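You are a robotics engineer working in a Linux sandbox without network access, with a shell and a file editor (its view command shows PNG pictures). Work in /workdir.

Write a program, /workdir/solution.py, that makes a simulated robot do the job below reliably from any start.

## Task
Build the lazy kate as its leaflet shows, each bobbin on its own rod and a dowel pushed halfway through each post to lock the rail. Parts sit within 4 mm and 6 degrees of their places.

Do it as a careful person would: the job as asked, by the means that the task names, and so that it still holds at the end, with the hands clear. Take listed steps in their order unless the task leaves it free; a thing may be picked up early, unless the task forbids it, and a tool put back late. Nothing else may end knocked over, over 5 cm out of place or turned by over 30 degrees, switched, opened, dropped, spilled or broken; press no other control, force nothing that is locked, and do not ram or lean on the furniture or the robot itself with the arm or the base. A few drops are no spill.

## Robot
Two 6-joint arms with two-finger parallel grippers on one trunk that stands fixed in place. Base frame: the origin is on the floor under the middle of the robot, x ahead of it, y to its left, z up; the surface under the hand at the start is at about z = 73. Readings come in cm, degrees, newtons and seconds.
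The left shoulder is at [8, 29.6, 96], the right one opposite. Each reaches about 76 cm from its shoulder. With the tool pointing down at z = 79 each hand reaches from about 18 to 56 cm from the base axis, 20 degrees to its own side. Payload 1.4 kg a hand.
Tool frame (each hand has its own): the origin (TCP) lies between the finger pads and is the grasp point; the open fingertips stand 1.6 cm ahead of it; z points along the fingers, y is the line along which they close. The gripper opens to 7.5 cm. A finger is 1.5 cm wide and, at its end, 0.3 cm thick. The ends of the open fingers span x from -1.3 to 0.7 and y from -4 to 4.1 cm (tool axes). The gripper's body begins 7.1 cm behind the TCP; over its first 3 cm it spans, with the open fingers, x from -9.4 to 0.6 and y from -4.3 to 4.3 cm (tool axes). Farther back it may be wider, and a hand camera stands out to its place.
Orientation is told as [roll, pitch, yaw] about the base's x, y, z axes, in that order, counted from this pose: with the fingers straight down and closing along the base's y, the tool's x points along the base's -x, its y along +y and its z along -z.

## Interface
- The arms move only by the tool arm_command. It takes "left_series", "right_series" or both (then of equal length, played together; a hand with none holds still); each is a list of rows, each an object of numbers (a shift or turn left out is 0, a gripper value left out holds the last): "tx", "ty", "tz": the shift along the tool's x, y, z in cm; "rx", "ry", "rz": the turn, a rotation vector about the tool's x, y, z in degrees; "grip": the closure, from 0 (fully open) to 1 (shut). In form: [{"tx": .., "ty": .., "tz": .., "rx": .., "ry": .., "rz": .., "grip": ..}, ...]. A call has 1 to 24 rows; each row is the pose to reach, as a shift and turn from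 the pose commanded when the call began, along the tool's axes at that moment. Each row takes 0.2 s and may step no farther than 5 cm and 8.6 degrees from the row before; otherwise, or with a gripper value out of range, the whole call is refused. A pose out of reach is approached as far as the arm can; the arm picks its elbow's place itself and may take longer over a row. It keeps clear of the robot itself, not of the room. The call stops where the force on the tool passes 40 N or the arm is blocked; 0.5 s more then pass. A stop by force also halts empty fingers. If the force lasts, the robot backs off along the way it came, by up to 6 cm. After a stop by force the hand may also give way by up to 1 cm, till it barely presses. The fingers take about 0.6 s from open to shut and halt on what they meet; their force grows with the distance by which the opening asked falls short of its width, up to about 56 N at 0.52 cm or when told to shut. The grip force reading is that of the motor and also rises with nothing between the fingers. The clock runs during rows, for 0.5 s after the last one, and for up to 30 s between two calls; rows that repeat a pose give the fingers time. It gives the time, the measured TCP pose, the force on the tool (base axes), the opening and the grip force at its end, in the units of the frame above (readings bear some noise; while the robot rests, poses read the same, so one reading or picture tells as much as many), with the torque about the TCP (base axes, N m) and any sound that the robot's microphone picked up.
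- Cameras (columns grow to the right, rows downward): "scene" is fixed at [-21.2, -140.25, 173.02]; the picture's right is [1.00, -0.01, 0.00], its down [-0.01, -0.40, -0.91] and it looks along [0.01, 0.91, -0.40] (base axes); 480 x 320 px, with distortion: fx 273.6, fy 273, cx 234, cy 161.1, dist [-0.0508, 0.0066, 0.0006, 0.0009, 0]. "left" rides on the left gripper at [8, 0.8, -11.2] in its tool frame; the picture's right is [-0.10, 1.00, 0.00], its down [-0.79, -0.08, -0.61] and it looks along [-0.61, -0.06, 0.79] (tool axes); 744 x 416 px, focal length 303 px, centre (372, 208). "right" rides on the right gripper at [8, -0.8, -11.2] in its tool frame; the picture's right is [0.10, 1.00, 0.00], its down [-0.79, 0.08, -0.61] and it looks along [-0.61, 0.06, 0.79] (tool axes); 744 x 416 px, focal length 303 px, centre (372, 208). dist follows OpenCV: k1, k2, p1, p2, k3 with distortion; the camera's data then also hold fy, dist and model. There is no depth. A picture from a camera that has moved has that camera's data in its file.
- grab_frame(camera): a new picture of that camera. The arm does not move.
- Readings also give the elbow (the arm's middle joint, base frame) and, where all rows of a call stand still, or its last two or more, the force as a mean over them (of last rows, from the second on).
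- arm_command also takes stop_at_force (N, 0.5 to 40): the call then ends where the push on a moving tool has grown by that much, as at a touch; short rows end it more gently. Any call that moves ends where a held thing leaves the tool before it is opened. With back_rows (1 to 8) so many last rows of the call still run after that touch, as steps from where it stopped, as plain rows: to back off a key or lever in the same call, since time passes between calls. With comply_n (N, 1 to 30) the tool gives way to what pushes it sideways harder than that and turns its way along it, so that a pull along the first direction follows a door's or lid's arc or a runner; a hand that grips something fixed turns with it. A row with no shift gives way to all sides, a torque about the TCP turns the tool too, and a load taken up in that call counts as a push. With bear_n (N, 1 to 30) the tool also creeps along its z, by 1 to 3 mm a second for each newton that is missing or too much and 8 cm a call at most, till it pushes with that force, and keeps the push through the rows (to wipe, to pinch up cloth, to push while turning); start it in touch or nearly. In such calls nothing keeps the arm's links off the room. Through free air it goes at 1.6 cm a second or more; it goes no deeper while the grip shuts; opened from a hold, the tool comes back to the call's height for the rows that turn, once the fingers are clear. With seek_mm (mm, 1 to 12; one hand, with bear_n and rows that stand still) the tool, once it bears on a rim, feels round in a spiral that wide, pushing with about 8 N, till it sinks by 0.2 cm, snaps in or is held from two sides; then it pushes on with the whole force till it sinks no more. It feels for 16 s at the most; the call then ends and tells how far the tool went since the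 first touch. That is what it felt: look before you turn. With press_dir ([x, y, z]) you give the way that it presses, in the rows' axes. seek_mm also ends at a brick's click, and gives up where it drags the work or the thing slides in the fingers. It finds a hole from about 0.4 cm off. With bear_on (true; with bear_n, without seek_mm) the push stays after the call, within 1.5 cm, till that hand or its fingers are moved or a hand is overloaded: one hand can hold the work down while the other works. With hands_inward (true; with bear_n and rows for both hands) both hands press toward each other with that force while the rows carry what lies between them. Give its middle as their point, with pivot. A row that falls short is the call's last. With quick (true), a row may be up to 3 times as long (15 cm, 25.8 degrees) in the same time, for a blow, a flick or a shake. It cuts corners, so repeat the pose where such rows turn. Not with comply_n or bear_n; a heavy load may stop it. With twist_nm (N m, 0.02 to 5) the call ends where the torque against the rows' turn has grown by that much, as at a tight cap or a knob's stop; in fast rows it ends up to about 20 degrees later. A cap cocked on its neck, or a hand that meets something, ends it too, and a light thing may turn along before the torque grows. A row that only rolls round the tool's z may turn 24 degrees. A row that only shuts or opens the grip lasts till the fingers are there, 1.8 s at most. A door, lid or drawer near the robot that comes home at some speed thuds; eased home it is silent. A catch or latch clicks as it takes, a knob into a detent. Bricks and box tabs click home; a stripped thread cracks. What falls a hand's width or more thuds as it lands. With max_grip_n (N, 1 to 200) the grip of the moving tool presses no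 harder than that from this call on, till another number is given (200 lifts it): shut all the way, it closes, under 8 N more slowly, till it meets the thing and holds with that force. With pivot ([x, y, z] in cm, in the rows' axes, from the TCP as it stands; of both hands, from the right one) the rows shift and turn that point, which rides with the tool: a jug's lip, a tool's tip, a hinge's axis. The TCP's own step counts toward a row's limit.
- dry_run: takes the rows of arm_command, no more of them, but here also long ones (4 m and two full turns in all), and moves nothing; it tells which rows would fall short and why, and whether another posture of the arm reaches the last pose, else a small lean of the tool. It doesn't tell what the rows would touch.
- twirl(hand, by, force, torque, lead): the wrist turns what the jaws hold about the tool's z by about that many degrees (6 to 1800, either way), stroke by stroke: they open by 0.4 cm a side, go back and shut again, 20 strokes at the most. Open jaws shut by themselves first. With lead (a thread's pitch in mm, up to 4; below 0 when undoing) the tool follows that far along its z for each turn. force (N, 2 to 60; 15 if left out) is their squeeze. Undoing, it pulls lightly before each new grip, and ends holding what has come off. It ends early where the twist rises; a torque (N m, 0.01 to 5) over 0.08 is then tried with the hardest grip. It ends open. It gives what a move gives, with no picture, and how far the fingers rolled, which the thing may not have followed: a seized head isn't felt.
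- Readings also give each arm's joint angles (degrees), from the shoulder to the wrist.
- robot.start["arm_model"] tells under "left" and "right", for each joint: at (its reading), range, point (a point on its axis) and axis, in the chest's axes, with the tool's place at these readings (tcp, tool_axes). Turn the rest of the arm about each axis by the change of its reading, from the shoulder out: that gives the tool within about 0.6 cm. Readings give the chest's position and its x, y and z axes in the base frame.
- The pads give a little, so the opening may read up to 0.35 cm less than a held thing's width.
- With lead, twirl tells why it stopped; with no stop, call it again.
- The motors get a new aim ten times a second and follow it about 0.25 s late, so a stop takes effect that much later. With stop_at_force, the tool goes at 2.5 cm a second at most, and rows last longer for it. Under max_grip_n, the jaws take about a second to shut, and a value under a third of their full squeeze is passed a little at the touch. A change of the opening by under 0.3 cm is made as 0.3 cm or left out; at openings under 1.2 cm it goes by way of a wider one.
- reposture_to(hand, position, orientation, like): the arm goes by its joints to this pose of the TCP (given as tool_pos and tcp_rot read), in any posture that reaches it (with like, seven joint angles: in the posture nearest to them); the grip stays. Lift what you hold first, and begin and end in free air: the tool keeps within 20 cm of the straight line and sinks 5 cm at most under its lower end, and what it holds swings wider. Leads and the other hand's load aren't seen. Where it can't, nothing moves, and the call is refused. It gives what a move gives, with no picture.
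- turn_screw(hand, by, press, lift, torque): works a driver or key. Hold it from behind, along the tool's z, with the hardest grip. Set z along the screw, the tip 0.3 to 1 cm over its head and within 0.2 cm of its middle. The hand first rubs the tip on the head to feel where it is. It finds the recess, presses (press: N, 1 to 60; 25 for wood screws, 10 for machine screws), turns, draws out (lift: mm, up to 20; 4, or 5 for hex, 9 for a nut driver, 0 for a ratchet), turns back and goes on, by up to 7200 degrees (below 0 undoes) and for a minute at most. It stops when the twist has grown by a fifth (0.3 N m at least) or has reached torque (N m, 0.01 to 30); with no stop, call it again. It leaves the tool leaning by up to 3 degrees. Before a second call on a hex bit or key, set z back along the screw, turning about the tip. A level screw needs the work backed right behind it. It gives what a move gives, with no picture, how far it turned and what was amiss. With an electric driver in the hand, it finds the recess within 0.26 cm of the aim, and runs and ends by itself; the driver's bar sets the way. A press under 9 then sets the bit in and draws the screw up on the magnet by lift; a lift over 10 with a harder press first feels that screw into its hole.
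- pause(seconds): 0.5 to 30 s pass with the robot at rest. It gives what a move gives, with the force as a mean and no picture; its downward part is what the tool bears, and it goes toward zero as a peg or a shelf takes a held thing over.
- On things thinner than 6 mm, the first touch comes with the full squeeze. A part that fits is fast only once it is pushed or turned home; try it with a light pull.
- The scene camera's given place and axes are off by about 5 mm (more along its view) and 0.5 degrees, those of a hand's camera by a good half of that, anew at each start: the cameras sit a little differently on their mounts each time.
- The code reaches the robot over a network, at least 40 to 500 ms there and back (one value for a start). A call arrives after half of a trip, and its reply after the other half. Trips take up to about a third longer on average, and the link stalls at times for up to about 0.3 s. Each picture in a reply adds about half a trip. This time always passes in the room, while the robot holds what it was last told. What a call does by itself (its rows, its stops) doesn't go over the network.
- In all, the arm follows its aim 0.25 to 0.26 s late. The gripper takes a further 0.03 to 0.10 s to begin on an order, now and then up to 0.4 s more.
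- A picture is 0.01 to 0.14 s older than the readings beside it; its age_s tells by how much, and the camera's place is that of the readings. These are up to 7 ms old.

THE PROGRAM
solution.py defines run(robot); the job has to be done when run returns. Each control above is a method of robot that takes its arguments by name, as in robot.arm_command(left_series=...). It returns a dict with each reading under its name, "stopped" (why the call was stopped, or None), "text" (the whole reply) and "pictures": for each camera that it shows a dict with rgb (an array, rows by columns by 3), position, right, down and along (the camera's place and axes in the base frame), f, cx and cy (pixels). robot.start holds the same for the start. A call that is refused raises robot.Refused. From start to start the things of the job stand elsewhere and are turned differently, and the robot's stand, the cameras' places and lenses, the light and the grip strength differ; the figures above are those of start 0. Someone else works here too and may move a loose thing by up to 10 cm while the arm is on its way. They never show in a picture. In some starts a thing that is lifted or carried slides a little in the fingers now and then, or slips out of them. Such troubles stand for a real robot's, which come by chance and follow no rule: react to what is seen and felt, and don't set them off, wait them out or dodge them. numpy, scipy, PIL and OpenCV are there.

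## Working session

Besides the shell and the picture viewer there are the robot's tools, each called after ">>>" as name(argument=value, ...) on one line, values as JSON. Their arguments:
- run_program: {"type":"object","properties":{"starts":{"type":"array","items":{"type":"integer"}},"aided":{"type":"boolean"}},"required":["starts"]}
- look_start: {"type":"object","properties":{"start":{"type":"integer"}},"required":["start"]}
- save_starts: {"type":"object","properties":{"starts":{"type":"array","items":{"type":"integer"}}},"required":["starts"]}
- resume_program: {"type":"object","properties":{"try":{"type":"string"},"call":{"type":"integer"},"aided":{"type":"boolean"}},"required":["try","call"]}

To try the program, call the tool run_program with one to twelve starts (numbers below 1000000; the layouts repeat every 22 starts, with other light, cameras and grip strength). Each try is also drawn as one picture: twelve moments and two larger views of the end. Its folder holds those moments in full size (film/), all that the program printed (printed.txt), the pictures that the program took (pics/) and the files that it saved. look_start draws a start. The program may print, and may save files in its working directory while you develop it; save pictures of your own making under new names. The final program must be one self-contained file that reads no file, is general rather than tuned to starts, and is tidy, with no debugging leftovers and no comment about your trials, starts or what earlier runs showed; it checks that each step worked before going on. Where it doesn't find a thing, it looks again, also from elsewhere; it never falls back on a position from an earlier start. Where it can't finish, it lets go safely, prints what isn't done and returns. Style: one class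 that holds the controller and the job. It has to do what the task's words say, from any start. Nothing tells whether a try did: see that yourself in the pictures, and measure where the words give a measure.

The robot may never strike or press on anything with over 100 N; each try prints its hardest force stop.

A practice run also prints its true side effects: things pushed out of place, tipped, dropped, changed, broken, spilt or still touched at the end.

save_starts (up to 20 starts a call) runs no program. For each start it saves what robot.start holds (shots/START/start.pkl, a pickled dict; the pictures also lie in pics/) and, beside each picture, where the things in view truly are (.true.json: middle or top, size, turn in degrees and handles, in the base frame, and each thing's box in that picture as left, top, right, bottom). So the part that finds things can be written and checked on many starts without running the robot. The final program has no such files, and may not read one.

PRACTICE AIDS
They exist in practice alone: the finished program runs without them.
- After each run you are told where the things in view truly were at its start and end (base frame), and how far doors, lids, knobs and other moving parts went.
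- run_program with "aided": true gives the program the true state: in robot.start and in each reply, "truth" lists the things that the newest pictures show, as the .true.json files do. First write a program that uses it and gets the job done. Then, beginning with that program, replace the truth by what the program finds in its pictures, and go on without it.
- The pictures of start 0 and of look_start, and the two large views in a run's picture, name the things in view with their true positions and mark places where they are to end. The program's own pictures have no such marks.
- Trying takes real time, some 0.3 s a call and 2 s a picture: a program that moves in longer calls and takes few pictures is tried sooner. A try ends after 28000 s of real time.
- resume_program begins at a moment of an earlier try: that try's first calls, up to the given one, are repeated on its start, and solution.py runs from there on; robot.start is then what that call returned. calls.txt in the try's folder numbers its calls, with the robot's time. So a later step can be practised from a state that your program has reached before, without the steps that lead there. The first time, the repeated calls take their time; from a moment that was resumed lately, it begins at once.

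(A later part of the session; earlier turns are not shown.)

```bash
cd /workdir && cat src/c_*.py src/d_*.py
```

```text
# ---------------------------------------------------------------- pictures

def tone(rgb):
    """Log brightness and two log colour ratios: their differences do not depend on light or colour cast."""
    red, green, blue = np.moveaxis(np.log(np.asarray(rgb, np.float32) + 12), -1, 0)
    return np.stack([(red + green + blue) / 6, red - green, (red + green) / 2 - blue], -1)


TONES = {name: tone(rgb) for name, rgb in COLOURS.items()}


def make_view(picture):
    """A camera's picture with its lens and its pose (x right, y down, z along)."""
    rgb = np.asarray(picture['rgb'], np.float32)
    axes = Rotation.from_matrix(np.array([picture['right'], picture['down'], picture['along']]).T).as_matrix()
    return SimpleNamespace(rgb=rgb, tone=tone(cv2.GaussianBlur(rgb, (0, 0), 0.7)), focal=picture['f'],
                           centre=np.array([picture['cx'], picture['cy']]) - 0.5,
                           frame=pose(picture['position'], axes), hidden=np.zeros(rgb.shape[:2], bool))


def project(view, points):
    """Pixels and depths of points."""
    local = (points - view.frame[:3, 3]) @ view.frame[:3, :3]
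    return local[..., :2] / np.maximum(local[..., 2:], 0.1) * view.focal + view.centre, local[..., 2]


def rays_of(view, pixels):
    flat = (np.asarray(pixels, float) - view.centre) / view.focal
    return unit(np.concatenate([flat, np.ones_like(flat[..., :1])], -1)) @ view.frame[:3, :3].T


def in_sight(view, pixels, margin=3):
    """Which pixels lie in the picture and not behind the fingers."""
    height, width = view.hidden.shape
    inside = np.all((pixels > margin) & (pixels < (width - 1 - margin, height - 1 - margin)), -1)
    spots = np.where(inside[..., None], pixels + 0.5, 0).astype(int)
    return inside & ~view.hidden[spots[..., 1], spots[..., 0]]


def cast(bodies, origin, rays):
    """For each ray: the distance to the first solid, that solid's tone, and its label."""
    reach = np.full(len(rays), 1e3)
    tones = np.tile(TONES['room'], (len(rays), 1))
    owner = np.full(len(rays), -1)
    for index, thing in enumerate(bodies):
        for label, solid in enumerate(thing.solids, 100 * index):
            if solid.colour == 'hole':
                continue
            frame = thing.frame @ solid.frame
            offset = frame[:3, 3] - origin
            near = np.flatnonzero(offset @ offset - (rays @ offset) ** 2 < solid.half @ solid.half)
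            if not len(near):
                continue
            start, way = -offset @ frame[:3, :3], rays[near] @ frame[:3, :3] + 1e-9
            low, high = (-solid.half - start) / way, (solid.half - start) / way
            enter, leave = np.minimum(low, high), np.maximum(low, high)
            if solid.kind == 'cylinder':
                a, b = (way[:, :2] ** 2).sum(1), way[:, :2] @ start[:2]
                square = b * b - a * (start[:2] @ start[:2] - solid.half[0] ** 2)
                root = np.sign(square) * np.sqrt(np.abs(square))
                enter[:, :2], leave[:, :2] = ((-b - root) / a)[:, None], ((-b + root) / a)[:, None]
            enter, leave = enter.max(1), leave.min(1)
            hit = (enter < leave) & (enter > 0) & (enter < reach[near])
            reach[near[hit]], tones[near[hit]], owner[near[hit]] = enter[hit], TONES[solid.colour], label
    return reach, tones, owner


def solid_outline(solid, eye, spacing):
    """Points on a solid's edges as seen from eye, with tangents, outward ways and kinds, in its own frame.

    Kinds: 0 a silhouette, 1 a crease between two faces in view, 2 a hole's mouth.
    """
    half, bevel, found = solid.half, solid.bevel, []

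    def add(points, tangents, outward, kind):
        found.append(np.column_stack([points, np.broadcast_to(tangents, points.shape),
                                      np.broadcast_to(outward, points.shape), np.broadcast_to(kind, len(points))]))

    def along(axis, least=2):
        length = max(half[axis] - bevel - 0.6 * spacing, 0.4 * half[axis])
        return np.linspace(-length, length, int(np.clip(2 * length / spacing, least, 70)))[:, None] * np.eye(3)[axis]

    def ring(least):
        count = 2 * int(np.clip(np.pi * half[0] / spacing, least, 30))
        angles = (np.arange(count) + 0.5) * 2 * np.pi / count
        return np.column_stack([np.cos(angles), np.sin(angles), np.zeros(count)])

    if solid.kind == 'bore' and eye[2] > 0.2 * np.linalg.norm(eye):
        radial = ring(8)
        add(radial * half[0], cross(Z, radial), radial, 2)
    elif solid.kind == 'slot' and eye[2] > 0.2 * np.linalg.norm(eye):
        for axis in (0, 1):
            for side in (np.eye(3)[1 - axis], -np.eye(3)[1 - axis]):
                add(along(axis, 4) + side * half, np.eye(3)[axis], side, 2)
    elif solid.kind == 'block':
        for axis in range(3):
            for first in (np.eye(3)[axis - 1], -np.eye(3)[axis - 1]):
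                for second in (np.eye(3)[axis - 2], -np.eye(3)[axis - 2]):
                    corner = (first + second) * (half - bevel)
                    facing = int((eye - corner) @ first > bevel) + int((eye - corner) @ second > bevel)
                    if facing == 1 or (facing == 2 and not bevel):
                        side = unit(cross(np.eye(3)[axis], eye - corner))
                        side *= np.sign(side @ (first + second) + 1e-9)
                        add(along(axis) + corner + bevel * side, np.eye(3)[axis], side, facing - 1)
    elif solid.kind == 'cylinder':
        distance = np.linalg.norm(eye[:2])
        if distance > 1.05 * half[0]:
            toward, sine = np.r_[eye[:2], 0] / distance, half[0] / distance
            for sign in (-1, 1):
                side = sine * toward + sign * np.sqrt(1 - sine ** 2) * cross(Z, toward)
                add(along(2) + half[0] * side, Z, side, 0)
        radial = ring(6)
        for end in (Z, -Z):
            points = radial * (half[0] - bevel) + end * (half[2] - bevel)
            facing = (((eye - points) * radial).sum(1) > bevel).astype(int) + ((eye - points) @ end > bevel)
            side = unit(cross(cross(Z, radial), eye - points))
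            side *= np.sign((side * (radial + end)).sum(1, keepdims=True) + 1e-9)
            keep = (facing == 1) | ((facing == 2) & (bevel == 0))
            add((points + 0.8 * bevel * side)[keep], cross(Z, radial)[keep], side[keep], facing[keep] - 1)
    return np.vstack(found) if found else np.zeros((0, 10))


def outline(view, bodies, scene, spacing=4.0):
    """The edges of some bodies that a view should show within a scene, with the contrast expected across each."""
    eye, rows = view.frame[:3, 3], [np.zeros((0, 15))]
    for thing in bodies:
        index = next(k for k, other in enumerate(scene) if other is thing)
        for label, solid in enumerate(thing.solids, 100 * index):
            frame = thing.frame @ solid.frame
            local = (frame[:3, 3] - eye) @ view.frame[:3, :3]
            if not solid.edges or np.any(np.abs(local[:2]) > local[2] * np.array([1.3, 0.75]) + 1.7 * solid.half.max()):
                continue
            edge = solid_outline(solid, carry(inverse(frame), eye), spacing * np.linalg.norm(local) / view.focal)
            rows.append(np.column_stack([carry(frame, edge[:, :3]), edge[:, 3:6] @ frame[:3, :3].T,
                                         edge[:, 6:9] @ frame[:3, :3].T, edge[:, 9],
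                                         np.tile([*TONES[solid.colour], label, solid.bevel], (len(edge), 1))]))
    rows = np.vstack(rows)
    pixels, depth = project(view, rows[:, :3])
    keep = (depth > 2) & in_sight(view, pixels)
    facing = np.linalg.norm(cross(rows[:, 3:6], unit(rows[:, :3] - eye)), axis=1)
    keep &= np.diff(np.floor(np.cumsum(np.minimum(1.3 * facing, 1))), prepend=0) > 0
    rows, pixels = rows[keep], pixels[keep]
    points, kind = rows[:, :3], rows[:, 9].astype(int)
    normal = unit(project(view, points + 0.01 * rows[:, 3:6])[0] - pixels)[:, ::-1] * (1, -1)
    normal *= np.sign(((project(view, points + 0.01 * rows[:, 6:9])[0] - pixels) * normal).sum(1, keepdims=True))
    count, distance = len(points), np.linalg.norm(points - eye, axis=1)
    beyond = pixels + (2 + 0.45 * rows[:, 14] * view.focal / distance)[:, None] * normal
    reach, tones, owner = cast(scene, eye, rays_of(view, np.vstack([pixels, beyond, pixels - 2 * normal])))
    reach = np.where(owner.reshape(3, count) == rows[:, 13], distance, reach.reshape(3, count))
    contrast = rows[:, 10:13] - tones[count:2 * count]
    contrast[kind == 2] = (-0.5, 0, 0)
    strength = np.linalg.norm(contrast, axis=1)
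    keep = (reach[0] > distance - 0.45) & (reach.min(0) > distance - 1.0)
    keep &= (kind == 1) | (strength > 0.12)
    contrast[kind == 1] = (1, 0, 0)
    return SimpleNamespace(points=points[keep], normal=normal[keep], kind=kind[keep], contrast=unit(contrast[keep]),
                           strength=np.where(kind == 1, 0.25, strength)[keep])


def sample(image, pixels):
    """The image at fractional pixels, given as rows by columns by 2."""
    return cv2.remap(image, pixels.astype(np.float32), None, cv2.INTER_LINEAR, borderMode=cv2.BORDER_REPLICATE)


def edge_scores(edges, steps):
    """How well steps in tone (edges by places by 3) match the contrast expected at each edge, from 0 to 1."""
    match = np.einsum('nsc,nc->ns', steps, edges.contrast)
    match = np.where(edges.kind[:, None] == 1, np.abs(match), np.maximum(match, 0))
    return match / (match + 0.25 * edges.strength[:, None] + 0.04)


def find_edges(view, edges, width):
    """Searches across each expected edge. Gives the pixel found and how sure it is."""
    pixels = project(view, edges.points)[0]
    offsets = np.arange(-width - 3, width + 3.1, 0.5)
    line = pixels[:, None] + offsets[:, None] * edges.normal[:, None]
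    aside = edges.normal[:, None, ::-1] * (0.7, -0.7)
    tones = sample(view.tone, line)
    colours = (sample(view.rgb, line + aside) + sample(view.rgb, line - aside) + sample(view.rgb, line)) / 3
    scores = edge_scores(edges, tones[:, 4:-8] - tones[:, 8:-4])
    peak = np.pad((scores[:, 1:-1] >= scores[:, :-2]) & (scores[:, 1:-1] > scores[:, 2:]), ((0, 0), (1, 1)))
    best = np.argmax(scores * peak * np.exp(-0.5 * (offsets[6:-6] / (1.3 * width)) ** 2), 1)
    rows = np.arange(len(best))
    window = colours[rows[:, None], best[:, None] + np.arange(1, 12)]
    step = window[:, :2].mean(1) - window[:, -2:].mean(1)
    slope = np.einsum('nsc,nc->ns', window[:, :-2] - window[:, 2:], step)
    slope = np.maximum(slope - 0.3 * slope.max(1, keepdims=True), 0) + 1e-6
    offset = offsets[best + 6] + slope @ np.linspace(-2, 2, 9) / slope.sum(1)
    found = pixels + offset[:, None] * edges.normal
    return found, (scores * peak)[rows, best] * in_sight(view, found)


def edge_slopes(view, edges, points, centre):
    """How far each edge moves across itself, in pixels, for each part of a twist of its body about a point."""
    local = (points - view.frame[:3, 3]) @ view.frame[:3, :3]
    inward = -(edges.normal * local[:, :2]).sum(1) / local[:, 2]
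    slope = (np.column_stack([edges.normal, inward]) * view.focal / local[:, 2:]) @ view.frame[:3, :3].T
    return np.hstack([slope, np.radians(cross(points - centre, slope))])


def thinned(edges, count):
    pick = np.linspace(0, len(edges.points) - 1, min(len(edges.points), count)).astype(int)
    return SimpleNamespace(**{name: values[pick] for name, values in vars(edges).items()})


def edge_support(view, edges, spots, stride):
    """How well a view supports each of many placings of some edges (edges by placings by 2)."""
    across = stride * edges.normal[:, None]
    scores = edge_scores(edges, sample(view.tone, spots - across) - sample(view.tone, spots + across))
    return np.where(edges.kind == 1, 0.3, 1.0) @ np.where(in_sight(view, spots), scores, 0.3)


def best_shift(view, edges, width):
    """The shift in pixels, up to a width, at which the expected edges match the picture best."""
    edges, stride = thinned(edges, 260), 1.5 if width < 12 else 2.5
    steps = np.arange(-(width // stride), width // stride + 1) * stride
    shifts = np.stack(np.meshgrid(steps, steps), -1).reshape(-1, 2)
    support = edge_support(view, edges, project(view, edges.points)[0][:, None] + shifts, stride)
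    return shifts[np.argmax(support / len(edges.points) - 0.035 * ((shifts / width) ** 2).sum(1))]


def fit_twist(sightings, centre, offset, spread, width):
    """The twist about a point that lays edges onto what views show, held to a prior.

    sightings: pairs of a view and edges. The prior puts the twist at -offset, with the covariance spread.
    Gives the twist, its covariance and, for each sighting, which edges were found where they should be.
    """
    found = [find_edges(view, edges, width) for view, edges in sightings]
    prior = np.linalg.inv(spread)
    twist, agree, information = np.zeros(6), [], prior
    for scale in np.geomspace(max(0.7 * width, 1.0), max(0.2 * width, 0.7), 5):
        information, pull, agree = prior.copy(), -prior @ (twist + offset), []
        motion = twisted(np.eye(4), twist, centre)
        for (view, edges), (pixels, sure) in zip(sightings, found):
            points = carry(motion, edges.points)
            miss = ((pixels - project(view, points)[0]) * edges.normal).sum(1)
            weight = np.clip((sure - 0.2) / 0.35, 0, 1) * np.array([1.0, 0.3, 1.5])[edges.kind]
            weight = weight / (1 + (miss / scale) ** 2) ** 2 / scale ** 2
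            slopes = edge_slopes(view, edges, points, centre)
            information += slopes.T @ (slopes * weight[:, None])
            pull += slopes.T @ (weight * miss)
            agree.append((np.abs(miss) < 1.2) & (sure > 0.3))
        twist = twist + np.linalg.solve(information, pull)
    return twist, np.linalg.inv(information), agree


def spread_of(shift, angle):
    """Covariance of a twist from its deviations."""
    return np.diag(np.r_[np.broadcast_to(shift, 3), np.broadcast_to(angle, 3)] ** 2.0)


def wobble(lever, shift, angle):
    """Covariance of the twist about a point when a body moves and turns about a pivot; lever leads from it there."""
    transfer = np.eye(6)
    transfer[:3, 3:] = np.radians(cross(np.eye(3), np.asarray(lever, float))).T
    return transfer @ spread_of(shift, angle) @ transfer.T


def share_found(sightings, agree):
    """The share of outline points that were found, creases left out, and how many were looked for."""
    flags = np.concatenate([ok[edges.kind != 1] for (_, edges), ok in zip(sightings, agree)] + [np.zeros(0, bool)])
    return (flags.mean() if len(flags) else 0.0), len(flags)


def fit_camera(view, bodies, scene, spread, search):
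    """Corrects a view's pose by the edges of bodies whose places are known. search is in pixels."""
    guess = view.frame
    result = SimpleNamespace(share=0.0, count=0, spread=spread)
    edges = outline(view, bodies, scene)
    if len(edges.points) < 20:
        return result
    right, down = best_shift(view, edges, search) / view.focal
    view.frame = view.frame @ pose(axes=turn(np.degrees([down, -right, 0]) * 0.85))
< truncated lines 274-331 >
... the pad, z) in the tool frame.
FINGER_BACK = np.array([(0.6, 0.31, 1.55), (0.6, 0.455, 0.8), (0.6, 0.6, -0.11), (0.6, 0.745, -0.9),
                        (0.6, 0.985, -1.65), (0.6, 1.265, -2.3), (0.6, 1.5, -2.95), (0.6, 1.745, -3.45)])
FINGER_PAD = np.array([(0.5, 0.05, 1.6), (-0.45, 0.05, 1.6), (-0.9, 0.055, 1.16), (-1.27, 0.06, 0.77),
                       (-1.6, 0.05, 0.33), (-1.96, 0.065, -0.04), (-2.33, 0.08, -0.4)])
FINGER_ROOT = np.array([(0.6, 2.7, -5.2), (0.6, 2.9, -7), (-9.4, 2.9, -7), (-9.4, 0, -6), (-5, 0, -3.4), (0.6, 0, -7)])
# Balls (x, y, z, radius) that cover one finger and the rest of the hand.
FINGER_BALLS = np.array([(x, radius, z, radius) for z, radius, xs in [
    (1.38, 0.22, (0.4, 0.0, -0.4)), (0.6, 0.27, (0.35, -0.4, -1.1)), (-0.5, 0.38, (0.25, -0.9, -2.0)),
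    (-1.9, 0.58, (0.05, -1.5, -3.0)), (-3.5, 0.9, (-0.25, -2.3, -4.3)), (-5.6, 1.35, (-0.7, -3.2, -5.7, -8.1))]
    for x in xs])
HAND_BALLS = np.array([(x, y, -8.2, 1.6) for x in (-0.9, -3.3, -5.7, -8.0) for y in (-3.4, -1.1, 1.1, 3.4)]
                      + [(-4.4, 0, -11.5, 3.2), (-4.4, 0, -14.5, 3.2), (-4.4, 0, -17.5, 3.5), (-8.0, 0, -11, 1.8),
                         (0.5, 0, -12.7, 1.0), (3, 0, -12.6, 1.1), (5.5, 0, -12.4, 1.3), (8.6, 0, -12.1, 2.6)])


def tool_axes(tilt, heading, roll=0.0):
    """Axes of a tool that leans forward from pointing down, towards a heading, rolled about its own z."""
    return turn((0, 0, heading)) @ turn((0, -tilt, 0)) @ TOOL_DOWN @ turn((0, 0, roll))


def spin(axis, angles):
    """Rotation matrices about one of the three axes."""
    cosine, sine = np.cos(np.radians(angles)), np.sin(np.radians(angles))
    result = np.zeros(np.shape(angles) + (3, 3))
    first, second = (axis + 1) % 3, (axis + 2) % 3
    result[..., axis, axis] = 1
    result[..., first, first] = result[..., second, second] = cosine
    result[..., second, first], result[..., first, second] = sine, -sine
    return result


def make_linkage(model, chest):
    """The arm's links in its reference posture: upper arm up, forearm ahead, tool down. Joints count from there."""
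    joints, reference = [0, 1, 3, 4, 5, 6], np.array([0, 0, 90, 90, 90, 0])
    points = np.vstack([np.array(model['point'])[joints], model['tcp']]) + chest
    axes = unit(np.array(model['axis'], float)[joints])
    for k, change in enumerate(reference - np.array(model['at'])[joints]):
        motion = twisted(np.eye(4), np.r_[0, 0, 0, axes[k] * change], points[k])
        points[k:], axes[k:] = carry(motion, points[k:]), axes[k:] @ motion[:3, :3].T
    points[4, :2] = points[5, :2]
    limits = (np.array(model['range'])[joints] - reference[:, None]) * np.sign(axes.sum(1))[:, None]
    return SimpleNamespace(foot=points[0], links=np.diff(points[[0, 1, 2, 3, 4, 6]], axis=0), limits=np.sort(limits))


def forward(linkage, joints):
    """Tool poses for joint angles (any number by 6), with a point on each joint's axis and the axes."""
    joints = np.asarray(joints, float)
    frames = [spin(2, joints[..., 0])]
    for k, axis in enumerate((1, 1, 1, 0, 2)):
        frames.append(frames[-1] @ spin(axis, joints[..., k + 1]))
    points = [np.broadcast_to(linkage.foot, joints.shape[:-1] + (3,))]
    for k, link in zip((0, 1, 2, 3, 5), linkage.links):
        points.append(points[-1] + frames[k] @ link)
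    tool = np.zeros(joints.shape[:-1] + (4, 4))
    tool[..., :3, :3], tool[..., :3, 3], tool[..., 3, 3] = frames[5] @ TOOL_DOWN, points[5], 1
    axes = [frame[..., axis] for frame, axis in zip(frames, (2, 1, 1, 1, 0, 2))]
    return tool, np.stack(points[:5] + points[4:5], -2), np.stack(axes, -2)


def backward(linkage, tools):
    """Joint angles, elbow up, for tool poses. Out of reach, the arm comes out stretched."""
    axes = tools[..., :3, :3] @ TOOL_DOWN
    wrist = tools[..., :3, 3] - axes @ linkage.links[4] - linkage.foot
    swing = np.degrees(np.arctan2(wrist[..., 1], wrist[..., 0]))
    local = spin(2, -swing) @ axes
    pitch = np.arctan2(local[..., 0, 2], local[..., 2, 2])
    side = -np.arcsin(np.clip(local[..., 1, 2], -1, 1))
    roll = np.arctan2(local[..., 1, 0], local[..., 1, 1])
    offset, upper, fore, drop = linkage.links[:4, 2] + 1j * linkage.links[:4, 0]
    span = wrist[..., 2] + 1j * np.hypot(wrist[..., 0], wrist[..., 1]) - offset - drop * np.exp(1j * pitch)
    bend = np.arccos(np.clip((abs(span) ** 2 - abs(upper) ** 2 - abs(fore) ** 2) / (2 * abs(upper * fore)), -1, 1))
    elbow = bend - np.angle(fore / upper)
    shoulder = np.angle(span / (upper + fore * np.exp(1j * elbow)))
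    rest = np.degrees(np.stack([shoulder, elbow, pitch - shoulder - elbow, side, roll], -1))
    return np.concatenate([swing[..., None], rest], -1)


def joint_room(linkage, joints):
    """Degrees left before the nearest joint limit or a nearly stretched elbow."""
    stretched = -np.degrees(np.arctan2(linkage.links[2, 0], linkage.links[2, 2]))
    room = np.minimum(joints - linkage.limits[:, 0], linkage.limits[:, 1] - joints)
    room[..., 2] = np.minimum(room[..., 2], joints[..., 2] - stretched - 16)
    room[..., 4] -= 10
    return room.min(-1)


def sag_torques(points, axes):
    """Roughly the torque that the arm's own weight puts on each joint, in N m."""
    centres = np.array([(points[1] + points[2]) / 2, (points[2] + points[3]) / 2, points[4], points[4] - 6 * axes[5]])
    weights = np.array([15, 10, 4.5, 9]) * (np.array([1, 2, 3, 5]) >= np.arange(6)[:, None])
    moments = (cross(centres - points[:, None], -Z) * weights[..., None]).sum(1) / 100
    return (moments * axes).sum(1)


def hand_balls(gap):
    """Balls that cover a hand, for one gap between its fingers or for each of many."""
    finger = FINGER_BALLS + np.asarray(gap)[..., None, None] * (0, 0.5, 0, 0)
    rest = np.broadcast_to(HAND_BALLS, finger.shape[:-2] + HAND_BALLS.shape)
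    return np.concatenate([finger, finger * (1, -1, 1, 1), rest], -2)


def shape_balls(solids):
    """Balls that roughly fill a shape."""
    balls = []
    for solid in solids:
        if solid.colour == 'hole':
            continue
        radius = min(solid.half.min(), 1.2)
        counts = np.ceil((solid.half - radius) / max(radius, 0.5) - 0.05).astype(int) + 1
        spans = [np.linspace(radius - half, half - radius, count) for half, count in zip(solid.half, counts)]
        grid = np.stack(np.meshgrid(*spans), -1).reshape(-1, 3)
        if solid.kind == 'cylinder':
            rim = np.abs(grid[:, :2]).max(1) > solid.half[0] - radius - 1e-6
            grid = grid[rim]
            grid[:, :2] = unit(grid[:, :2]) * (solid.half[0] - radius)
        balls.append(np.column_stack([carry(solid.frame, grid), np.full(len(grid), radius)]))
    return np.vstack(balls)


def place_balls(frames, balls):
    """Balls carried by each of some poses."""
    centres = balls[..., :3] @ np.swapaxes(frames[..., :3, :3], -1, -2) + frames[..., None, :3, 3]
    return np.concatenate([centres, np.broadcast_to(balls[..., 3:], centres.shape[:-1] + (1,))], -1)


def link_balls(points):
    """Balls along the upper arm, the forearm and the wrist, from the joints' points."""
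    steps = [(1, 0.5, 4.5), (1, 0.75, 4.5), (1, 1.0, 5.5), (2, 0.2, 5.0), (2, 0.4, 4.0), (2, 0.6, 4.0), (2, 0.8, 4.0),
             (2, 1.0, 4.8), (3, 0.6, 5.0), (3, 1.0, 5.8)]
    centres = np.stack([points[..., k, :] * (1 - share) + points[..., k + 1, :] * share for k, share, _ in steps], -2)
    radii = np.broadcast_to(np.array(steps)[:, 2:], centres.shape[:-1] + (1,))
    return np.concatenate([centres, radii], -1)


def clearance(balls, bodies, horizon=6.0):
    """For each set of balls, its least distance from some bodies, up to a horizon."""
    flat = balls.reshape(-1, 4)
    least = np.full(len(flat), horizon)
    low, high = (flat[:, :3] - flat[:, 3:] - horizon).T.copy(), (flat[:, :3] + flat[:, 3:] + horizon).T.copy()
    for thing in bodies:
        for solid in thing.solids:
            if solid.colour == 'hole':
                continue
            frame = thing.frame @ solid.frame
            extent = np.abs(frame[:3, :3]) @ solid.half
            near = np.flatnonzero(low[2] < frame[2, 3] + extent[2])
            for axis in (1, 0):
                near = near[(low[axis, near] < frame[axis, 3] + extent[axis])
                            & (high[axis, near] > frame[axis, 3] - extent[axis])]
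            if not len(near):
                continue
            local = np.abs((flat[near, :3] - frame[:3, 3]) @ frame[:3, :3])
            if solid.kind == 'cylinder':
                local[:, 0] = local[:, 1] = np.hypot(local[:, 0], local[:, 1])
            beyond = (local - solid.half)[:, int(solid.kind == 'cylinder'):]
            distance = np.linalg.norm(np.maximum(beyond, 0), axis=1) + np.minimum(beyond.max(1), 0)
            least[near] = np.minimum(least[near], distance - flat[near, 3])
    return least.reshape(balls.shape[:-1]).min(-1)


def ball_clearance(balls, others):
    """For each set of balls, its least distance from one other set."""
    squares = (balls[..., :3] ** 2).sum(-1)[..., None] + (others[:, :3] ** 2).sum(-1) - 2 * balls[..., :3] @ others[:, :3].T
    return (np.sqrt(np.maximum(squares, 0)) - balls[..., 3:] - others[:, 3]).min((-1, -2))


def lowest(balls):
    return (balls[..., 2] - balls[..., 3]).min(-1)


def cheapest_path(nodes, risks, risk, known):
    """The cheapest path through some postures from the first to the second, or None, and its greatest risk.

    The risks along a step are only worked out once it lies on a promising path, and are kept in known.
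    Steps that pass near a place where another one was blocked become less promising.
    """
    places = nodes * JOINT_LEVERS
    lengths = np.linalg.norm(places[:, None] - places, axis=-1) + 1e-6
    hopes, costs = lengths + 5 + np.maximum(risks[:, None], risks), np.full(lengths.shape, np.nan)

    def search(graph):
        totals, before = dijkstra(graph, indices=1, return_predecessors=True)
        path = [0]
        while np.isfinite(totals[0]) and path[-1] != 1:
            path.append(before[path[-1]])
        return path if len(path) > 1 else None

    def check(a, b):
        if (a, b) not in known:
            known[a, b] = risk(np.linspace(nodes[a], nodes[b], int(lengths[a, b] / 1.2) + 4))
        costs[a, b] = costs[b, a] = lengths[a, b] + 5 + known[a, b].max()
        blocked = np.linspace(places[a], places[b], len(known[a, b]))[known[a, b] > 40]
        if len(blocked):
            squares = ((places - blocked[len(blocked) // 2]) ** 2).sum(1)
            along = (squares[:, None] - squares + lengths ** 2) / (2 * lengths)
            nearest = np.clip(along, 0, lengths)
            hopes[:] += 30 * np.exp(-(squares[:, None] - nearest * (2 * along - nearest)) / 25)

    for step in list(known):
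        check(*step)
    for _ in range(80):
        path = search(np.where(np.isnan(costs), hopes, costs)) or []
        open_steps = [step for step in zip(path, path[1:]) if np.isnan(costs[step])]
        if not open_steps:
            break
        for step in open_steps:
            check(*step)
    path = search(np.where(np.isnan(costs), np.inf, costs))
    return path, (costs - lengths - 5)[path[:-1], path[1:]].max() if path else np.inf


def stirring(count, radius, way):
    """Shifts that circle round a way, out to a radius and back to the middle."""
    steps = np.arange(count)
    radii = radius * np.minimum(np.minimum(0.4 + 1.2 * steps / count, 1), (count - 1 - steps) / 3)
    first = unit(cross(way, Y if abs(way[1]) < 0.7 else X))
    angles = np.radians(45 * steps)[:, None]
    return radii[:, None] * (np.cos(angles) * first + np.sin(angles) * cross(way, first))


def hide_balls(view, balls):
    """Marks what some balls cover in a view as hidden."""
    mask = view.hidden.astype(np.uint8)
    for (pixel, depth), radius in zip(zip(*project(view, balls[:, :3])), balls[:, 3]):
        if depth > radius and np.abs(pixel).max() < 2000:
            cv2.circle(mask, tuple(pixel.astype(int)), int((radius + 0.3) * view.focal / depth), 1, -1)
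    view.hidden = mask > 0


def hide_fingers(view, tool, gap):
    """Marks what a hand's own fingers cover in its view as hidden."""
    mask = np.zeros(view.hidden.shape, np.uint8)
    pieces = [np.array([(x, y, z) for x in (-9.4, 0.7) for y in (-6.5, 6.5) for z in (-6.1, -9)])]
    for sign in (-1, 1):
        for corners in (np.vstack([FINGER_BACK[:4], FINGER_PAD]), np.vstack([FINGER_BACK[3:], FINGER_PAD[-1:], FINGER_ROOT])):
            pieces.append((corners + (0, gap / 2, 0)) * (1, sign, 1))
    for corners in pieces:
        cv2.fillConvexPoly(mask, cv2.convexHull(project(view, carry(tool, corners))[0].round().astype(np.int32)), 1)
    view.hidden = cv2.dilate(mask, np.ones((7, 7), np.uint8)) > 0


def finger_edges(view, gap):
    """The fingers' edges, for a view whose pose is given in the tool frame."""
    points, normals = [], []
    for sign in (-1, 1):
        for line, outward in ((FINGER_BACK, 1), (FINGER_PAD, -1)):
            line = (line + (0, gap / 2, 0)) * (1, sign, 1)
            for start, end in zip(line[:-1], line[1:]):
                across = unit(np.subtract(*project(view, np.array([end, start]))[0]))[::-1] * (1, -1)
                points += [start + (end - start) * share for share in (0.15, 0.38, 0.62, 0.85)]
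                normals += [across * np.sign(across[0] * sign * outward)] * 4
        tip = np.array([(0.6, sign * (gap / 2 + y), 1.6) for y in (0.12, 0.15, 0.18, 0.21, 0.24)])
        points, normals = points + list(tip), normals + [np.array([0.0, -1.0])] * len(tip)
    count = len(points)
    return SimpleNamespace(points=np.array(points), normal=np.array(normals), kind=np.zeros(count, int),
                           contrast=np.tile([-1.0, 0, 0], (count, 1)), strength=np.full(count, 0.4))


def fit_mount(views, gaps, nominal):
    """Where a camera truly sits in its tool's frame, from the fingers in its pictures. None if they don't show."""
    views = [SimpleNamespace(**{**vars(view), 'frame': nominal, 'hidden': np.zeros_like(view.hidden)}) for view in views]
    best = (0.45, None)
    for depth in (-0.7, 0.0, 0.7):
        mount = nominal @ pose((0, 0, depth))
        views[0].frame = mount
        shift = best_shift(views[0], finger_edges(views[0], gaps[0]), 30)
        mount = mount @ pose(np.r_[-shift * (14.5 - depth) / views[0].focal, 0])
        for width in (8, 5, 3, 2, 2):
            for view in views:
                view.frame = mount
            sightings = [(view, finger_edges(view, gap)) for view, gap in zip(views, gaps)]
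            twist, _, agree = fit_twist(sightings, mount[:3, 3], -twist_between(nominal, mount, mount[:3, 3]),
                                        spread_of(0.5, 0.15), width)
            mount = inverse(twisted(np.eye(4), twist, mount[:3, 3])) @ mount
        best = max(best, (share_found(sightings, agree)[0], mount), key=lambda pair: pair[0])
    return best[1]
```

```bash
cd /workdir && cat src/e_*.py
```

```text
# ---------------------------------------------------------------- where an arm truly is

# An arm's errors, six numbers each: its foot's pose, joint offsets, flex, backlash, passing joint errors,
# the tool's pose on the wrist, and the pose of the held part in the fingers.
FOOT, JOINT_TERMS, PASSING, BEND, HOLD = slice(0, 6), slice(6, 30), slice(24, 30), slice(30, 36), slice(36, 42)
ERROR_SPREAD = np.array([[3, 3, 2, 1.2, 1.2, 3], [2.5] * 6, [0.01, 0.15, 0.2, 0.5, 0.5, 0.3], [0.1] * 6,
                         [0.08, 0.08, 0.1, 0.15, 0.15, 0.15], [0.25, 0.25, 0.25, 0.4, 0.4, 0.4], [0.01] * 6]).ravel()
USUAL_TERMS = np.array([[0] * 6, [0, 0.12, 0.15, 0.6, 0.6, 0], [-0.1] * 6, [0] * 6], float)
PICTURE_NOISE = spread_of(0.02, 0.05)


def read_pose(reply, side):
    axes = Rotation.from_euler('xyz', reply[side + '_tcp_rot'], degrees=True).as_matrix()
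    return pose(reply[side + '_tool_pos'], axes @ TOOL_DOWN)


def make_arm(start, side):
    linkage = make_linkage(start['arm_model'][side], np.array(start['chest position']))
    read = read_pose(start, side)
    camera = inverse(read) @ make_view(start['pictures'][side]).frame
    arm = SimpleNamespace(side=side, linkage=linkage, read=read, read_joints=backward(linkage, read),
                          read_camera=camera, camera=camera, gap=start[side + '_finger_gap'], sense=np.zeros(6),
                          foot=np.eye(4), terms=USUAL_TERMS.copy(), bend=np.eye(4), hold=np.eye(4), part=None,
                          width=0.0, spread=np.diag(ERROR_SPREAD ** 2))
    locate(arm)
    return arm


def error_factors(arm, joints):
    """What each of the joint terms is multiplied by in a posture."""
    return np.array([np.ones(6), sag_torques(*forward(arm.linkage, joints)[1:]), arm.sense, np.ones(6)])


def locate(arm):
    """Works out the true joints and tool pose from the readings, and carries the held part along."""
    arm.joints = arm.read_joints + (arm.terms * error_factors(arm, arm.read_joints)).sum(0)
    arm.tool = tool_at(arm, arm.joints)
    if arm.part:
        arm.part.frame = arm.tool @ arm.hold


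def tool_at(arm, joints):
    return arm.foot @ forward(arm.linkage, joints)[0] @ arm.bend


def joints_for(arm, tools):
    return backward(arm.linkage, inverse(arm.foot) @ tools @ inverse(arm.bend))


def reading_for(arm, joints):
    """The pose that the tool would read in a true posture."""
    guess = joints - arm.joints + arm.read_joints
    return forward(arm.linkage, joints - (arm.terms * error_factors(arm, guess)).sum(0))[0]


def follow(arm, read):
    """Takes in a new reading. The farther the arm went, the less is left of its passing errors."""
    joints = backward(arm.linkage, read)
    step = joints - arm.read_joints
    arm.read, arm.read_joints, arm.sense = read, joints, np.clip(arm.sense + step / 0.2, -1, 1)
    keep = np.ones(len(ERROR_SPREAD))
    keep[PASSING] = np.exp(-np.abs(step).sum() / 60 - np.minimum(np.abs(step), 1) / 8)
    arm.terms[3] *= keep[PASSING]
    arm.spread = arm.spread * np.outer(keep, keep) + np.diag((1 - keep ** 2) * ERROR_SPREAD ** 2)
    locate(arm)


def error_slopes(arm, centre, of_arm=1.0, of_hold=0.0):
    """The twist about a point that each error gives the tool (of_arm) and a part within the fingers (of_hold)."""
    def screws(points, axes):
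        return np.hstack([np.radians(cross(axes, centre - points)), axes]).T

    def free(frame):
        return np.hstack([np.vstack([frame[:3, :3], np.zeros((3, 3))]), screws(frame[:3, 3], frame[:3, :3].T)])

    points, axes = forward(arm.linkage, arm.joints)[1:]
    joints = screws(carry(arm.foot, points), axes @ arm.foot[:3, :3].T)
    own = np.hstack([free(np.eye(4)), *[joints * factor for factor in error_factors(arm, arm.read_joints)],
                     free(arm.tool)])
    return np.hstack([of_arm * own, of_hold * free(arm.tool)])


def absorb(arm, slopes, twist, prior, posterior, trust=0.15):
    """Kalman update of an arm's errors by a fit that went from a prior to a posterior spread and found a twist."""
    seen = trust * (np.linalg.inv(posterior) - np.linalg.inv(prior))
    soften = np.linalg.inv(np.eye(6) + seen @ PICTURE_NOISE)
    seen, pull = soften @ seen, trust * soften @ np.linalg.solve(posterior, twist)
    gain = arm.spread @ slopes.T @ np.linalg.inv(np.eye(6) + seen @ slopes @ arm.spread @ slopes.T)
    step = gain @ pull
    spread = arm.spread - gain @ seen @ slopes @ arm.spread
    arm.spread = (spread + spread.T) / 2
    arm.terms += step[JOINT_TERMS].reshape(4, 6)
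    arm.foot = twisted(arm.foot, step[FOOT], np.zeros(3))
    arm.bend = arm.bend @ twisted(np.eye(4), step[BEND], np.zeros(3))
    arm.hold = twisted(arm.hold, step[HOLD], np.zeros(3))
    locate(arm)


def hold_spread(shift, angle):
    """How a part may move between the pads, which nearly fix it in three ways of the six."""
    return spread_of((shift, 0.04, shift), (1.0, angle, 1.0))


def set_hold(arm, frame, shift, angle):
    """Takes the held part to lie at a pose, give or take a shift and an angle."""
    arm.hold, arm.part.frame = inverse(arm.tool) @ frame, frame
    arm.spread[HOLD], arm.spread[:, HOLD] = 0, 0
    arm.spread[HOLD, HOLD] = hold_spread(shift, angle)


def grips_width(arm, width):
    """Whether the fingers' gap fits a thing of that width."""
    return width - 0.5 < arm.gap < width + 0.35


def load_balls(arm):
    """Balls that fill the held part, in the tool's frame. None for an empty hand."""
    return place_balls(arm.hold, shape_balls(arm.part.solids)) if arm.part else None


def arm_balls(arm, joints, gap, load=None):
    """Balls that cover an arm, and a load, in each of some true postures."""
    tools, points, _ = forward(arm.linkage, joints)
    tools = arm.foot @ tools @ arm.bend
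    groups = [place_balls(tools, hand_balls(gap)), link_balls(carry(arm.foot, points))]
    return np.concatenate(groups if load is None else groups + [place_balls(tools, load)], -2)


def own_balls(arm):
    return arm_balls(arm, arm.joints, arm.gap, load_balls(arm))


# ---------------------------------------------------------------- the loose parts

def corners_of(solid):
    """Points whose hull is a solid."""
    angles = np.radians(np.arange(0, 360, 22.5))
    ring = np.column_stack([np.cos(angles), np.sin(angles)]) if solid.kind == 'cylinder' else [(1, 1), (1, -1), (-1, -1), (-1, 1)]
    return carry(solid.frame, np.array([(x, y, z) for x, y in ring for z in (-1, 1)]) * solid.half)


def grips_at(spots, depths, tilts, sides):
    """Grips as (tool pose in the part's frame, width, merit).

    spots: (y, z, merit); depths: (how far the spot lies ahead of the TCP, merit);
    tilts of the tool from the part's z: (degrees, merit); sides: (heading, width).
    """
    return [(pose((0, y, z), tool_axes(tilt, heading)) @ pose((0, 0, -ahead)), width, bonus + firmness + liking)
            for y, z, bonus in spots for ahead, firmness in depths for tilt, liking in tilts for heading, width in sides]


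def grip_table(grips, margin=0.2, slack=5.0):
    """Grips as arrays, with the room in cm and in degrees of a joint that they must leave."""
    poses, widths, merits = map(np.array, zip(*grips))
    return SimpleNamespace(poses=poses, widths=widths, merits=merits, margin=margin, slack=slack)


def traits(solids, grips, ups, depth, turns=24, flips=False, force=200, lift=3.0, drops=(0.0,), lean=1.0, through=False):
    """What sets one kind of part apart.

    ups: which of its axes may point up when it lies loose; depth: how far it slides from its host's mouth to its seat;
    turns, flips: it looks the same after so many turns about its z, and end for end; force: the grip it is held with;
    lift: what clears its stand; drops: how far short of its seat the hand may let go; lean: its play when seated;
    through: it has no stop and does not fall home, but stays where it is pushed.
    """
    size = np.ptp(np.vstack([corners_of(solid) for solid in solids]), axis=0)
    length = size[2]
    twins = [pose(axes=turn((0, 0, 360 * k / turns))) for k in range(turns)]
    twins += [twin @ pose((0, 0, length), FLIP) for twin in twins if flips]
    grips = [grip for grip in grips if clearance(place_balls(grip[0], HAND_BALLS), [body('', solids)]) > 0.4]
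    return dict(solids=solids, colour=max(solids, key=lambda solid: solid.half.prod()).colour, length=length,
                span=size.max(), middle=length / 2 * Z, twins=np.array(twins), round=turns > 2, ups=ups, depth=depth,
                force=force, lift=lift, drops=drops, lean=lean, through=through, grips=grip_table(grips))


UPRIGHT = [(30, 0), (40, 0), (50, 0), (60, -0.3), (70, -0.8), (80, -1.5)]
KINDS = {
    'post': traits(POST, grips_at([(0, 9, 0), (0, 10.5, 0), (0, 12, -0.3)], [(0, 0), (0.8, -1)], UPRIGHT,
                                  [(0, 2.8), (90, 2.4)]), [X, Y], 1.8, turns=2),
    'rod': traits(ROD, grips_at([(0, 7, 0.3), (0, 8.5, 0), (0, 10, -0.3)], [(0, 0), (1.4, -2)], UPRIGHT, [(0, 0.8)]),
                  [X], 1.9, flips=True, lift=4.2, lean=2.0),
    'washer': traits(WASHER, grips_at([(0, 0.25, 0)], [(1.0, 0), (1.5, -1.5)],
                                      [(0, -1), (15, 0), (25, 0), (35, 0), (45, 0), (55, -1)], [(0, 4.1)]),
                     [Z], 13.1, flips=True, force=20, drops=(3, 4, 5, 6, 7, 8.5)),
    'rail': traits(RAIL, grips_at([(y, 0.6, -abs(y) / 4) for y in (-7, -3.5, 0, 3.5, 7)], [(1.0, 0), (1.3, -0.5)],
                                  [(tilt, 0) for tilt in (0, 15, 30, 45)], [(90, 3.0)]),
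                   [Z, *unit(np.array([Z + 0.27 * X, Z - 0.27 * X]))], 3.4, turns=2, flips=True),
    'dowel': traits(DOWEL, grips_at([(0, 3.6, 0), (0, 4.6, -0.5), (0, 5.6, -0.5)], [(0.9, 0), (1.4, -1.5)],
                                    [(-tilt, 0) for tilt in (45, 55, 65, 75, 90)], [(0, 0.7)]),
                    [X], 3.9, flips=True, drops=(0.0, 2.0, 2.3), lean=2.5, through=True),
    'guide': traits(GUIDE, grips_at([(0, 4.5, 0), (0, 5.5, 0)], [(0, 0), (1.2, -1.5)], [(15, 0)] + UPRIGHT,
                                    [(0, 1.8), (90, 1.4)]), [X, Y], 1.5, turns=2),
    'peg': traits(PEG, grips_at([(0, 3.7, 0)], [(0.3, 0), (0.9, -1)], [(0, 0), (15, 0)] + UPRIGHT + [(100, -2), (120, -2),
                                                                                                  (150, -2)], [(0, 2.2)]),
                  [Z, X, -Z], 1.6),
    **{f'{colour} bobbin': traits(bobbin_shape(colour),
                                  grips_at([(0, 9.75, 0)], [(0, 0), (0.9, -1.5)], [(tilt, 0) for tilt in range(25, 86, 10)],
                                           [(0, 5.5)])
                                  + grips_at([(0, 5, -2)], [(0, 0)], [(tilt, 0) for tilt in (90, 105, 120, 135)], [(0, 4.8)]),
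                                  [Z, X], 12.6, flips=True, force=40, drops=(0.1, 0.5, 1.0, 2.0))
       for colour in ('red', 'yellow', 'blue')},
}
IN_STAND = spread_of((0.15, 0.15, 0.03), (0.7, 0.7, 2))
IN_FENCE = spread_of((0.1, 0.1, 0.01), (0.05, 0.05, 0.4))
LYING = spread_of((1, 1, 0.2), (2, 2, 10))
SHIFTED = spread_of((0.5, 0.5, 0.1), (1, 1, 3))


def make_part(name, stand, seat, hosts, loose=False):
    """A part with the pose that it should start in, the one that it must end in, and what it is joined to there.

    frame and doubt tell where it was last seen; rest and spread where it can be, given what it rests on.
    A loose part has no sure place and has to be found first. failures lists the grips that did not work,
    and alarms counts how often it seemed to be gone while a hand went for its neighbour.
    """
    return SimpleNamespace(name=name, frame=stand, rest=stand, spread=IN_STAND, doubt=IN_STAND, seat=seat, hosts=hosts,
                           loose=loose, found=not loose, seated=False, failures=[], alarms=0, **KINDS[name])


def list_steps(base):
    """The leaflet's steps, each as its parts in the order in which they are easiest to reach."""
    def row(y, z):
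        return pose((ROW_X, y, z))

    rod_places = (-ROD_Y, 0, ROD_Y)
    posts = [make_part('post', pose((*stand, 0.2)), row(y, 0.6), [base]) for stand, y in zip(POST_STANDS, (-POST_Y, POST_Y))]
    rods = [make_part('rod', pose((*stand, 0)), row(y, 0.5), [base]) for stand, y in zip(ROD_STANDS, rod_places)]
    washers = [make_part('washer', pose((*stand, 0.8)), row(y, BASE_TOP), [rod])
               for stand, y, rod in zip(WASHER_STANDS, rod_places, rods)]
    bobbins = [make_part(f'{colour} bobbin', pose((5, -30, 0)), row(rod_places[k], 2.9), [rods[k]], loose=True)
               for colour, k in (('yellow', 1), ('blue', 0), ('red', 2))]
    rail = make_part('rail', pose((*RAIL_STAND, 0.8)), row(0, 13.6), posts, loose=True)
    dowels = [make_part('dowel', pose((x + 3.2, y, 1.53), turn((0, -90, 0))),
                        post.seat @ pose((3.2, 0, CROSS_HOLE), turn((0, -90, 0))), [post])
              for (x, y), post in zip(DOWEL_STANDS, posts)]
    peg = make_part('peg', pose((*PEG_STAND, 0)), pose((*PEG_HOLE, 0.8)), [base], loose=True)
    guide = make_part('guide', pose((*GUIDE_STAND, 0.2)), pose((*GUIDE_HOLE, 0.9)), [base])
    return [posts, rods, washers, bobbins, [rail], dowels, [peg, guide]]


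def meeting_points(part, height):
    """Where a part's foot, that far short of its seat, meets each of its hosts if they stand as drawn."""
    places = np.array([host.seat[:3, 3] for host in part.hosts])
    return carry(part.seat, height * Z) + places - places.mean(0)


def mouth_doubt(part):
    """How unsure it is where a part's hosts stand, as a vector across its way in."""
    doubts = []
    for host, mouth in zip(part.hosts, meeting_points(part, part.depth)):
        lever = mouth - carry(host.frame, host.middle)
        slopes = part.seat[:3, :2].T @ np.hstack([np.eye(3), np.radians(cross(np.eye(3), lever)).T])
        squares, ways = np.linalg.eigh(slopes @ host.doubt @ slopes.T)
        doubts.append(part.seat[:3, :2] @ ways[:, 1] * np.sqrt(squares[1]))
    return max(doubts, key=np.linalg.norm)


def aim_for(part, height):
    """The pose of a part that far short of its seat, shifted and turned along with its hosts."""
    drawn = meeting_points(part, height)
    actual = np.array([carry(host.frame @ inverse(host.seat), point) for host, point in zip(part.hosts, drawn)])
    skew = np.degrees(cross(unit(drawn[-1] - drawn[0]), unit(actual[-1] - actual[0])))
    return pose(actual.mean(0), turn(skew * Z) @ part.seat[:3, :3])


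def misfit(part):
    """How far a part is short of its seat, how far beside its way there, and by what angle it is askew."""
    height = carry(inverse(aim_for(part, 0)) @ part.frame, part.middle)[2] - part.middle[2]
    aim = aim_for(part, np.clip(height, 0, part.depth))
    offset = carry(inverse(aim) @ part.frame, part.middle) - part.middle
    relative = (inverse(aim) @ part.frame @ part.twins)[:, :3, :3]
    cosine = relative[:, 2, 2] if part.round else (np.trace(relative, axis1=1, axis2=2) - 1) / 2
    return SimpleNamespace(height=np.clip(height, 0, part.depth) + offset[2], aside=np.hypot(*offset[:2]),
                           angle=np.degrees(np.arccos(np.clip(cosine.max(), -1, 1))))


def is_entered(part):
    off = misfit(part)
    return -3 < off.height < part.depth - 0.45 and off.aside < 1.2 and off.angle < 15


def is_home(part):
    off = misfit(part)
    return (-0.27 if part.through else -0.5) < off.height < 0.27 and off.aside < 0.3 + 0.03 * part.length and off.angle < 5.5


def nearest_twin(part, frame, target):
    """The number of the twin that turns a pose of a part most nearly into another."""
    return np.argmax(np.trace((inverse(target) @ frame @ part.twins)[:, :3, :3], axis1=1, axis2=2))


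def host_lean(part):
    return max(angle_between(host.frame[:3, 2], Z) for host in part.hosts)


def settle(part):
    """From now on a part is taken to rest on its seat, with the lean that its fit allows."""
    frame = part.frame @ part.twins[nearest_twin(part, part.frame, part.seat)]
    part.frame, part.rest = shifted(frame, (0, 0, carry(part.seat - frame, part.middle)[2])), part.seat
    part.spread = wobble(part.seat[:3, :3] @ (part.middle - Z), (0.06, 0.06, 0.01), (part.lean, part.lean, 1.0))
    part.seated = True


def pinched(tool, frame, grip):
    """The pose of a part, meant to be held by a grip, once the closing fingers have centred it."""
    hold = inverse(tool) @ frame
    off = twist_between(inverse(grip), hold, np.zeros(3))
    return tool @ twisted(inverse(grip), off * (1, 0, 1, 0, 1, 0), np.zeros(3))


def verdict(part, fit):
    """Whether a fit shows a part to be there; None where too little of it is in view. Steel mirrors what is near it."""
    if fit.count < 16:
        return None
    return bool(fit.share > (0.35 if part.colour == 'steel' else 0.52))


def is_clear(part, fit):
    """Whether a fit leaves no doubt."""
    return verdict(part, fit) and fit.share > (0.45 if part.colour == 'steel' else 0.7)


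def evidence(part, fit):
    """The edges that a fit found, less what counts against it for those that it missed."""
    return fit.count * (fit.share - (0.2 if part.colour == 'steel' else 0.5))


def support_of(fit):
    return fit.count * (fit.share - 0.3)


def novelty(shun):
    """A merit of lines of sight: steep, and along none of some others."""
    return lambda rays: -sum(3 * np.exp(-(np.linalg.norm(rays - ray, axis=1) / 0.3) ** 2) for ray in shun) - 2 * rays[:, 2]


def crossing(way, other):
    """A merit of lines of sight: square to another one, when both are seen along a way."""
    return lambda rays: 5 * np.linalg.norm(cross(unit(cross(rays, way)), unit(cross(other, way))), axis=1)


def extremes(part):
    """Points at a part's middle and near its ends."""
    solid = max(part.solids, key=lambda solid: solid.half.prod())
    reach = np.array([0, solid.half[1], part.length / 2]) - 0.2
    return carry(part.frame, part.middle + np.array([(0, 0, 0), (0, 1, 1), (0, -1, 1), (0, 1, -1), (0, -1, -1)]) * reach)


def shows(view, points, scene):
    """Which points a view shows from near enough, with nothing before them."""
    eye = view.frame[:3, 3]
    (pixels, depth), distance = project(view, points), np.linalg.norm(points - eye, axis=1)
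    return in_sight(view, pixels, 6) & (depth > 0) & (distance < 52) & (cast(scene, eye, unit(points - eye))[0] > distance - 1)


def resting_poses(part, up, step):
    """The poses of a part that lies with one of its axes up on a level surface at z = 0, its middle over the origin."""
    corners = np.vstack([corners_of(solid) for solid in part.solids]) - part.middle
    axes = Rotation.align_vectors([Z], [up])[0].as_matrix()
    span = 1 if part.round and abs(up[2]) == 1 else 180 if up[2] or part.twins[-1, 2, 2] < 0 else 360
    return [pose((0, 0, -(corners @ up).min()), turn((0, 0, yaw)) @ axes) @ pose(-part.middle) for yaw in range(0, span, step)]


def level_under(place, bodies):
    """The height of the surface under a place."""
    return 30 - cast(bodies, np.array([place[0], place[1], 30.0]), -Z[None])[0][0]


def colour_gains(view, scene, colour):
    """For every second pixel, from -1 to 1: does it look more like a colour than like what the scene has there?

    Also tells which of these pixels lie before the leaflet, whose drawings have the same colours.
    """
    tones, hidden = view.tone[::2, ::2], view.hidden[::2, ::2]
    pixels = 2 * np.indices(hidden.shape)[::-1].reshape(2, -1).T
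    expected = cast(scene, view.frame[:3, 3], rays_of(view, pixels))[1].reshape(tones.shape)
    on_mat, on_paper, in_room, alike = (np.all(expected == TONES[name], -1) for name in ('mat', 'paper', 'room', colour))
    plain = ~hidden & ~on_paper & ~in_room
    if plain.sum() < 500:
        return np.zeros(hidden.shape, np.float32), on_paper
    light = np.median((tones - expected)[plain & on_mat if (plain & on_mat).sum() > 500 else plain], 0)
    shades = [tone(np.minimum(np.multiply(COLOURS[colour], shade * np.exp(2 * light[0])), 255)) + light * (0, 1, 1)
              for shade in (0.75, 1.0, 1.3, 1.65)]
    unlike_scene, unlike_room, *unlike_shades = (np.linalg.norm((tones - other) * (0.8, 1, 1), axis=-1)
                                                 for other in [expected + light, TONES['room'] + light] + shades)
    unlike_rest = np.minimum(unlike_scene, np.where(on_mat, 0.55, np.minimum(unlike_room, 0.55)))
    gains = np.clip((unlike_rest - np.min(unlike_shades, 0) - 0.03) / 0.2, -1, 1)
    border = cv2.morphologyEx(expected, cv2.MORPH_GRADIENT, np.ones((3, 3))).max(-1) > 0
    return np.where(~hidden & ~in_room & ~alike & ~border, gains, 0).astype(np.float32), on_paper


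def match_silhouette(view, part, frame, gains, reach):
    """Slides a part's silhouette over the gains. Gives the best sum and the pixel where its middle then lies."""
    eye = carry(inverse(frame), view.frame[:3, 3])
    solids = sorted((solid for solid in part.solids if solid.colour != 'hole'),
                    key=lambda solid: -np.linalg.norm(solid.frame[:3, 3] - eye))
    hulls = [np.clip(project(view, carry(frame, corners_of(solid)))[0] / 2, -150, 500) for solid in solids]
    low, high = np.floor(np.vstack(hulls).min(0)).astype(int), np.ceil(np.vstack(hulls).max(0)).astype(int)
    mask = np.zeros((high - low + 1)[::-1], np.float32)
    for solid, hull in zip(solids, hulls):
        cv2.fillConvexPoly(mask, cv2.convexHull(((hull - low) * 8).astype(np.int32)), float(solid.colour == part.colour),
                           shift=3)
    window = cv2.warpAffine(gains, np.column_stack([np.eye(2), reach - low]), tuple((high - low + 1 + 2 * reach).tolist()))
    sums = cv2.matchTemplate(window, mask, cv2.TM_CCORR)
    sums *= 1 - 0.05 * (((np.indices(sums.shape) - reach) / reach) ** 2).sum(0)
    _, best, _, shift = cv2.minMaxLoc(sums)
    return best, project(view, carry(frame, part.middle))[0] + 2 * (np.array(shift) - reach)


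def guess_poses(view, part, scene, ground):
    """Resting poses of a part that would explain the patches of its colour in a view, the likeliest first."""
    (gains, on_paper), eye = colour_gains(view, scene, part.colour), view.frame[:3, 3]

    def laid(resting, pixel):
        ray, middle, level = rays_of(view, pixel), carry(resting, part.middle), 0.0
        for _ in range(2):
            place = eye + ray * (level + middle[2] - eye[2]) / min(ray[2], -0.15)
            level = np.clip(level_under(place, ground), -0.9, BASE_TOP)
        return shifted(resting, (place[0], place[1], level))

    _, _, boxes, centres = cv2.connectedComponentsWithStats(((gains > 0.3) & ~on_paper).astype(np.uint8))
    guesses = []
    for box, centre in sorted(zip(boxes[1:], 2 * centres[1:]), key=lambda blob: -blob[0][4])[:6]:
        slope = -rays_of(view, centre)[2]
        size = part.span * view.focal * slope / eye[2] / 2
        if box[4] < 12 or slope < 0.3 or not 0.1 * size < box[2:4].max() < 3 * size:
            continue
        for up in part.ups:
            rated = [(*match_silhouette(view, part, laid(resting, centre), gains, 6 + int(size / 2)), resting)
                     for resting in resting_poses(part, up, 10)]
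            for _, pixel, resting in sorted(rated, key=lambda entry: -entry[0])[:2]:
                score, pixel = match_silhouette(view, part, laid(resting, pixel), gains, 5)
                guesses.append((score, laid(resting, pixel)))
    return [frame for score, frame in sorted(guesses, key=lambda guess: -guess[0]) if score > 8]
```

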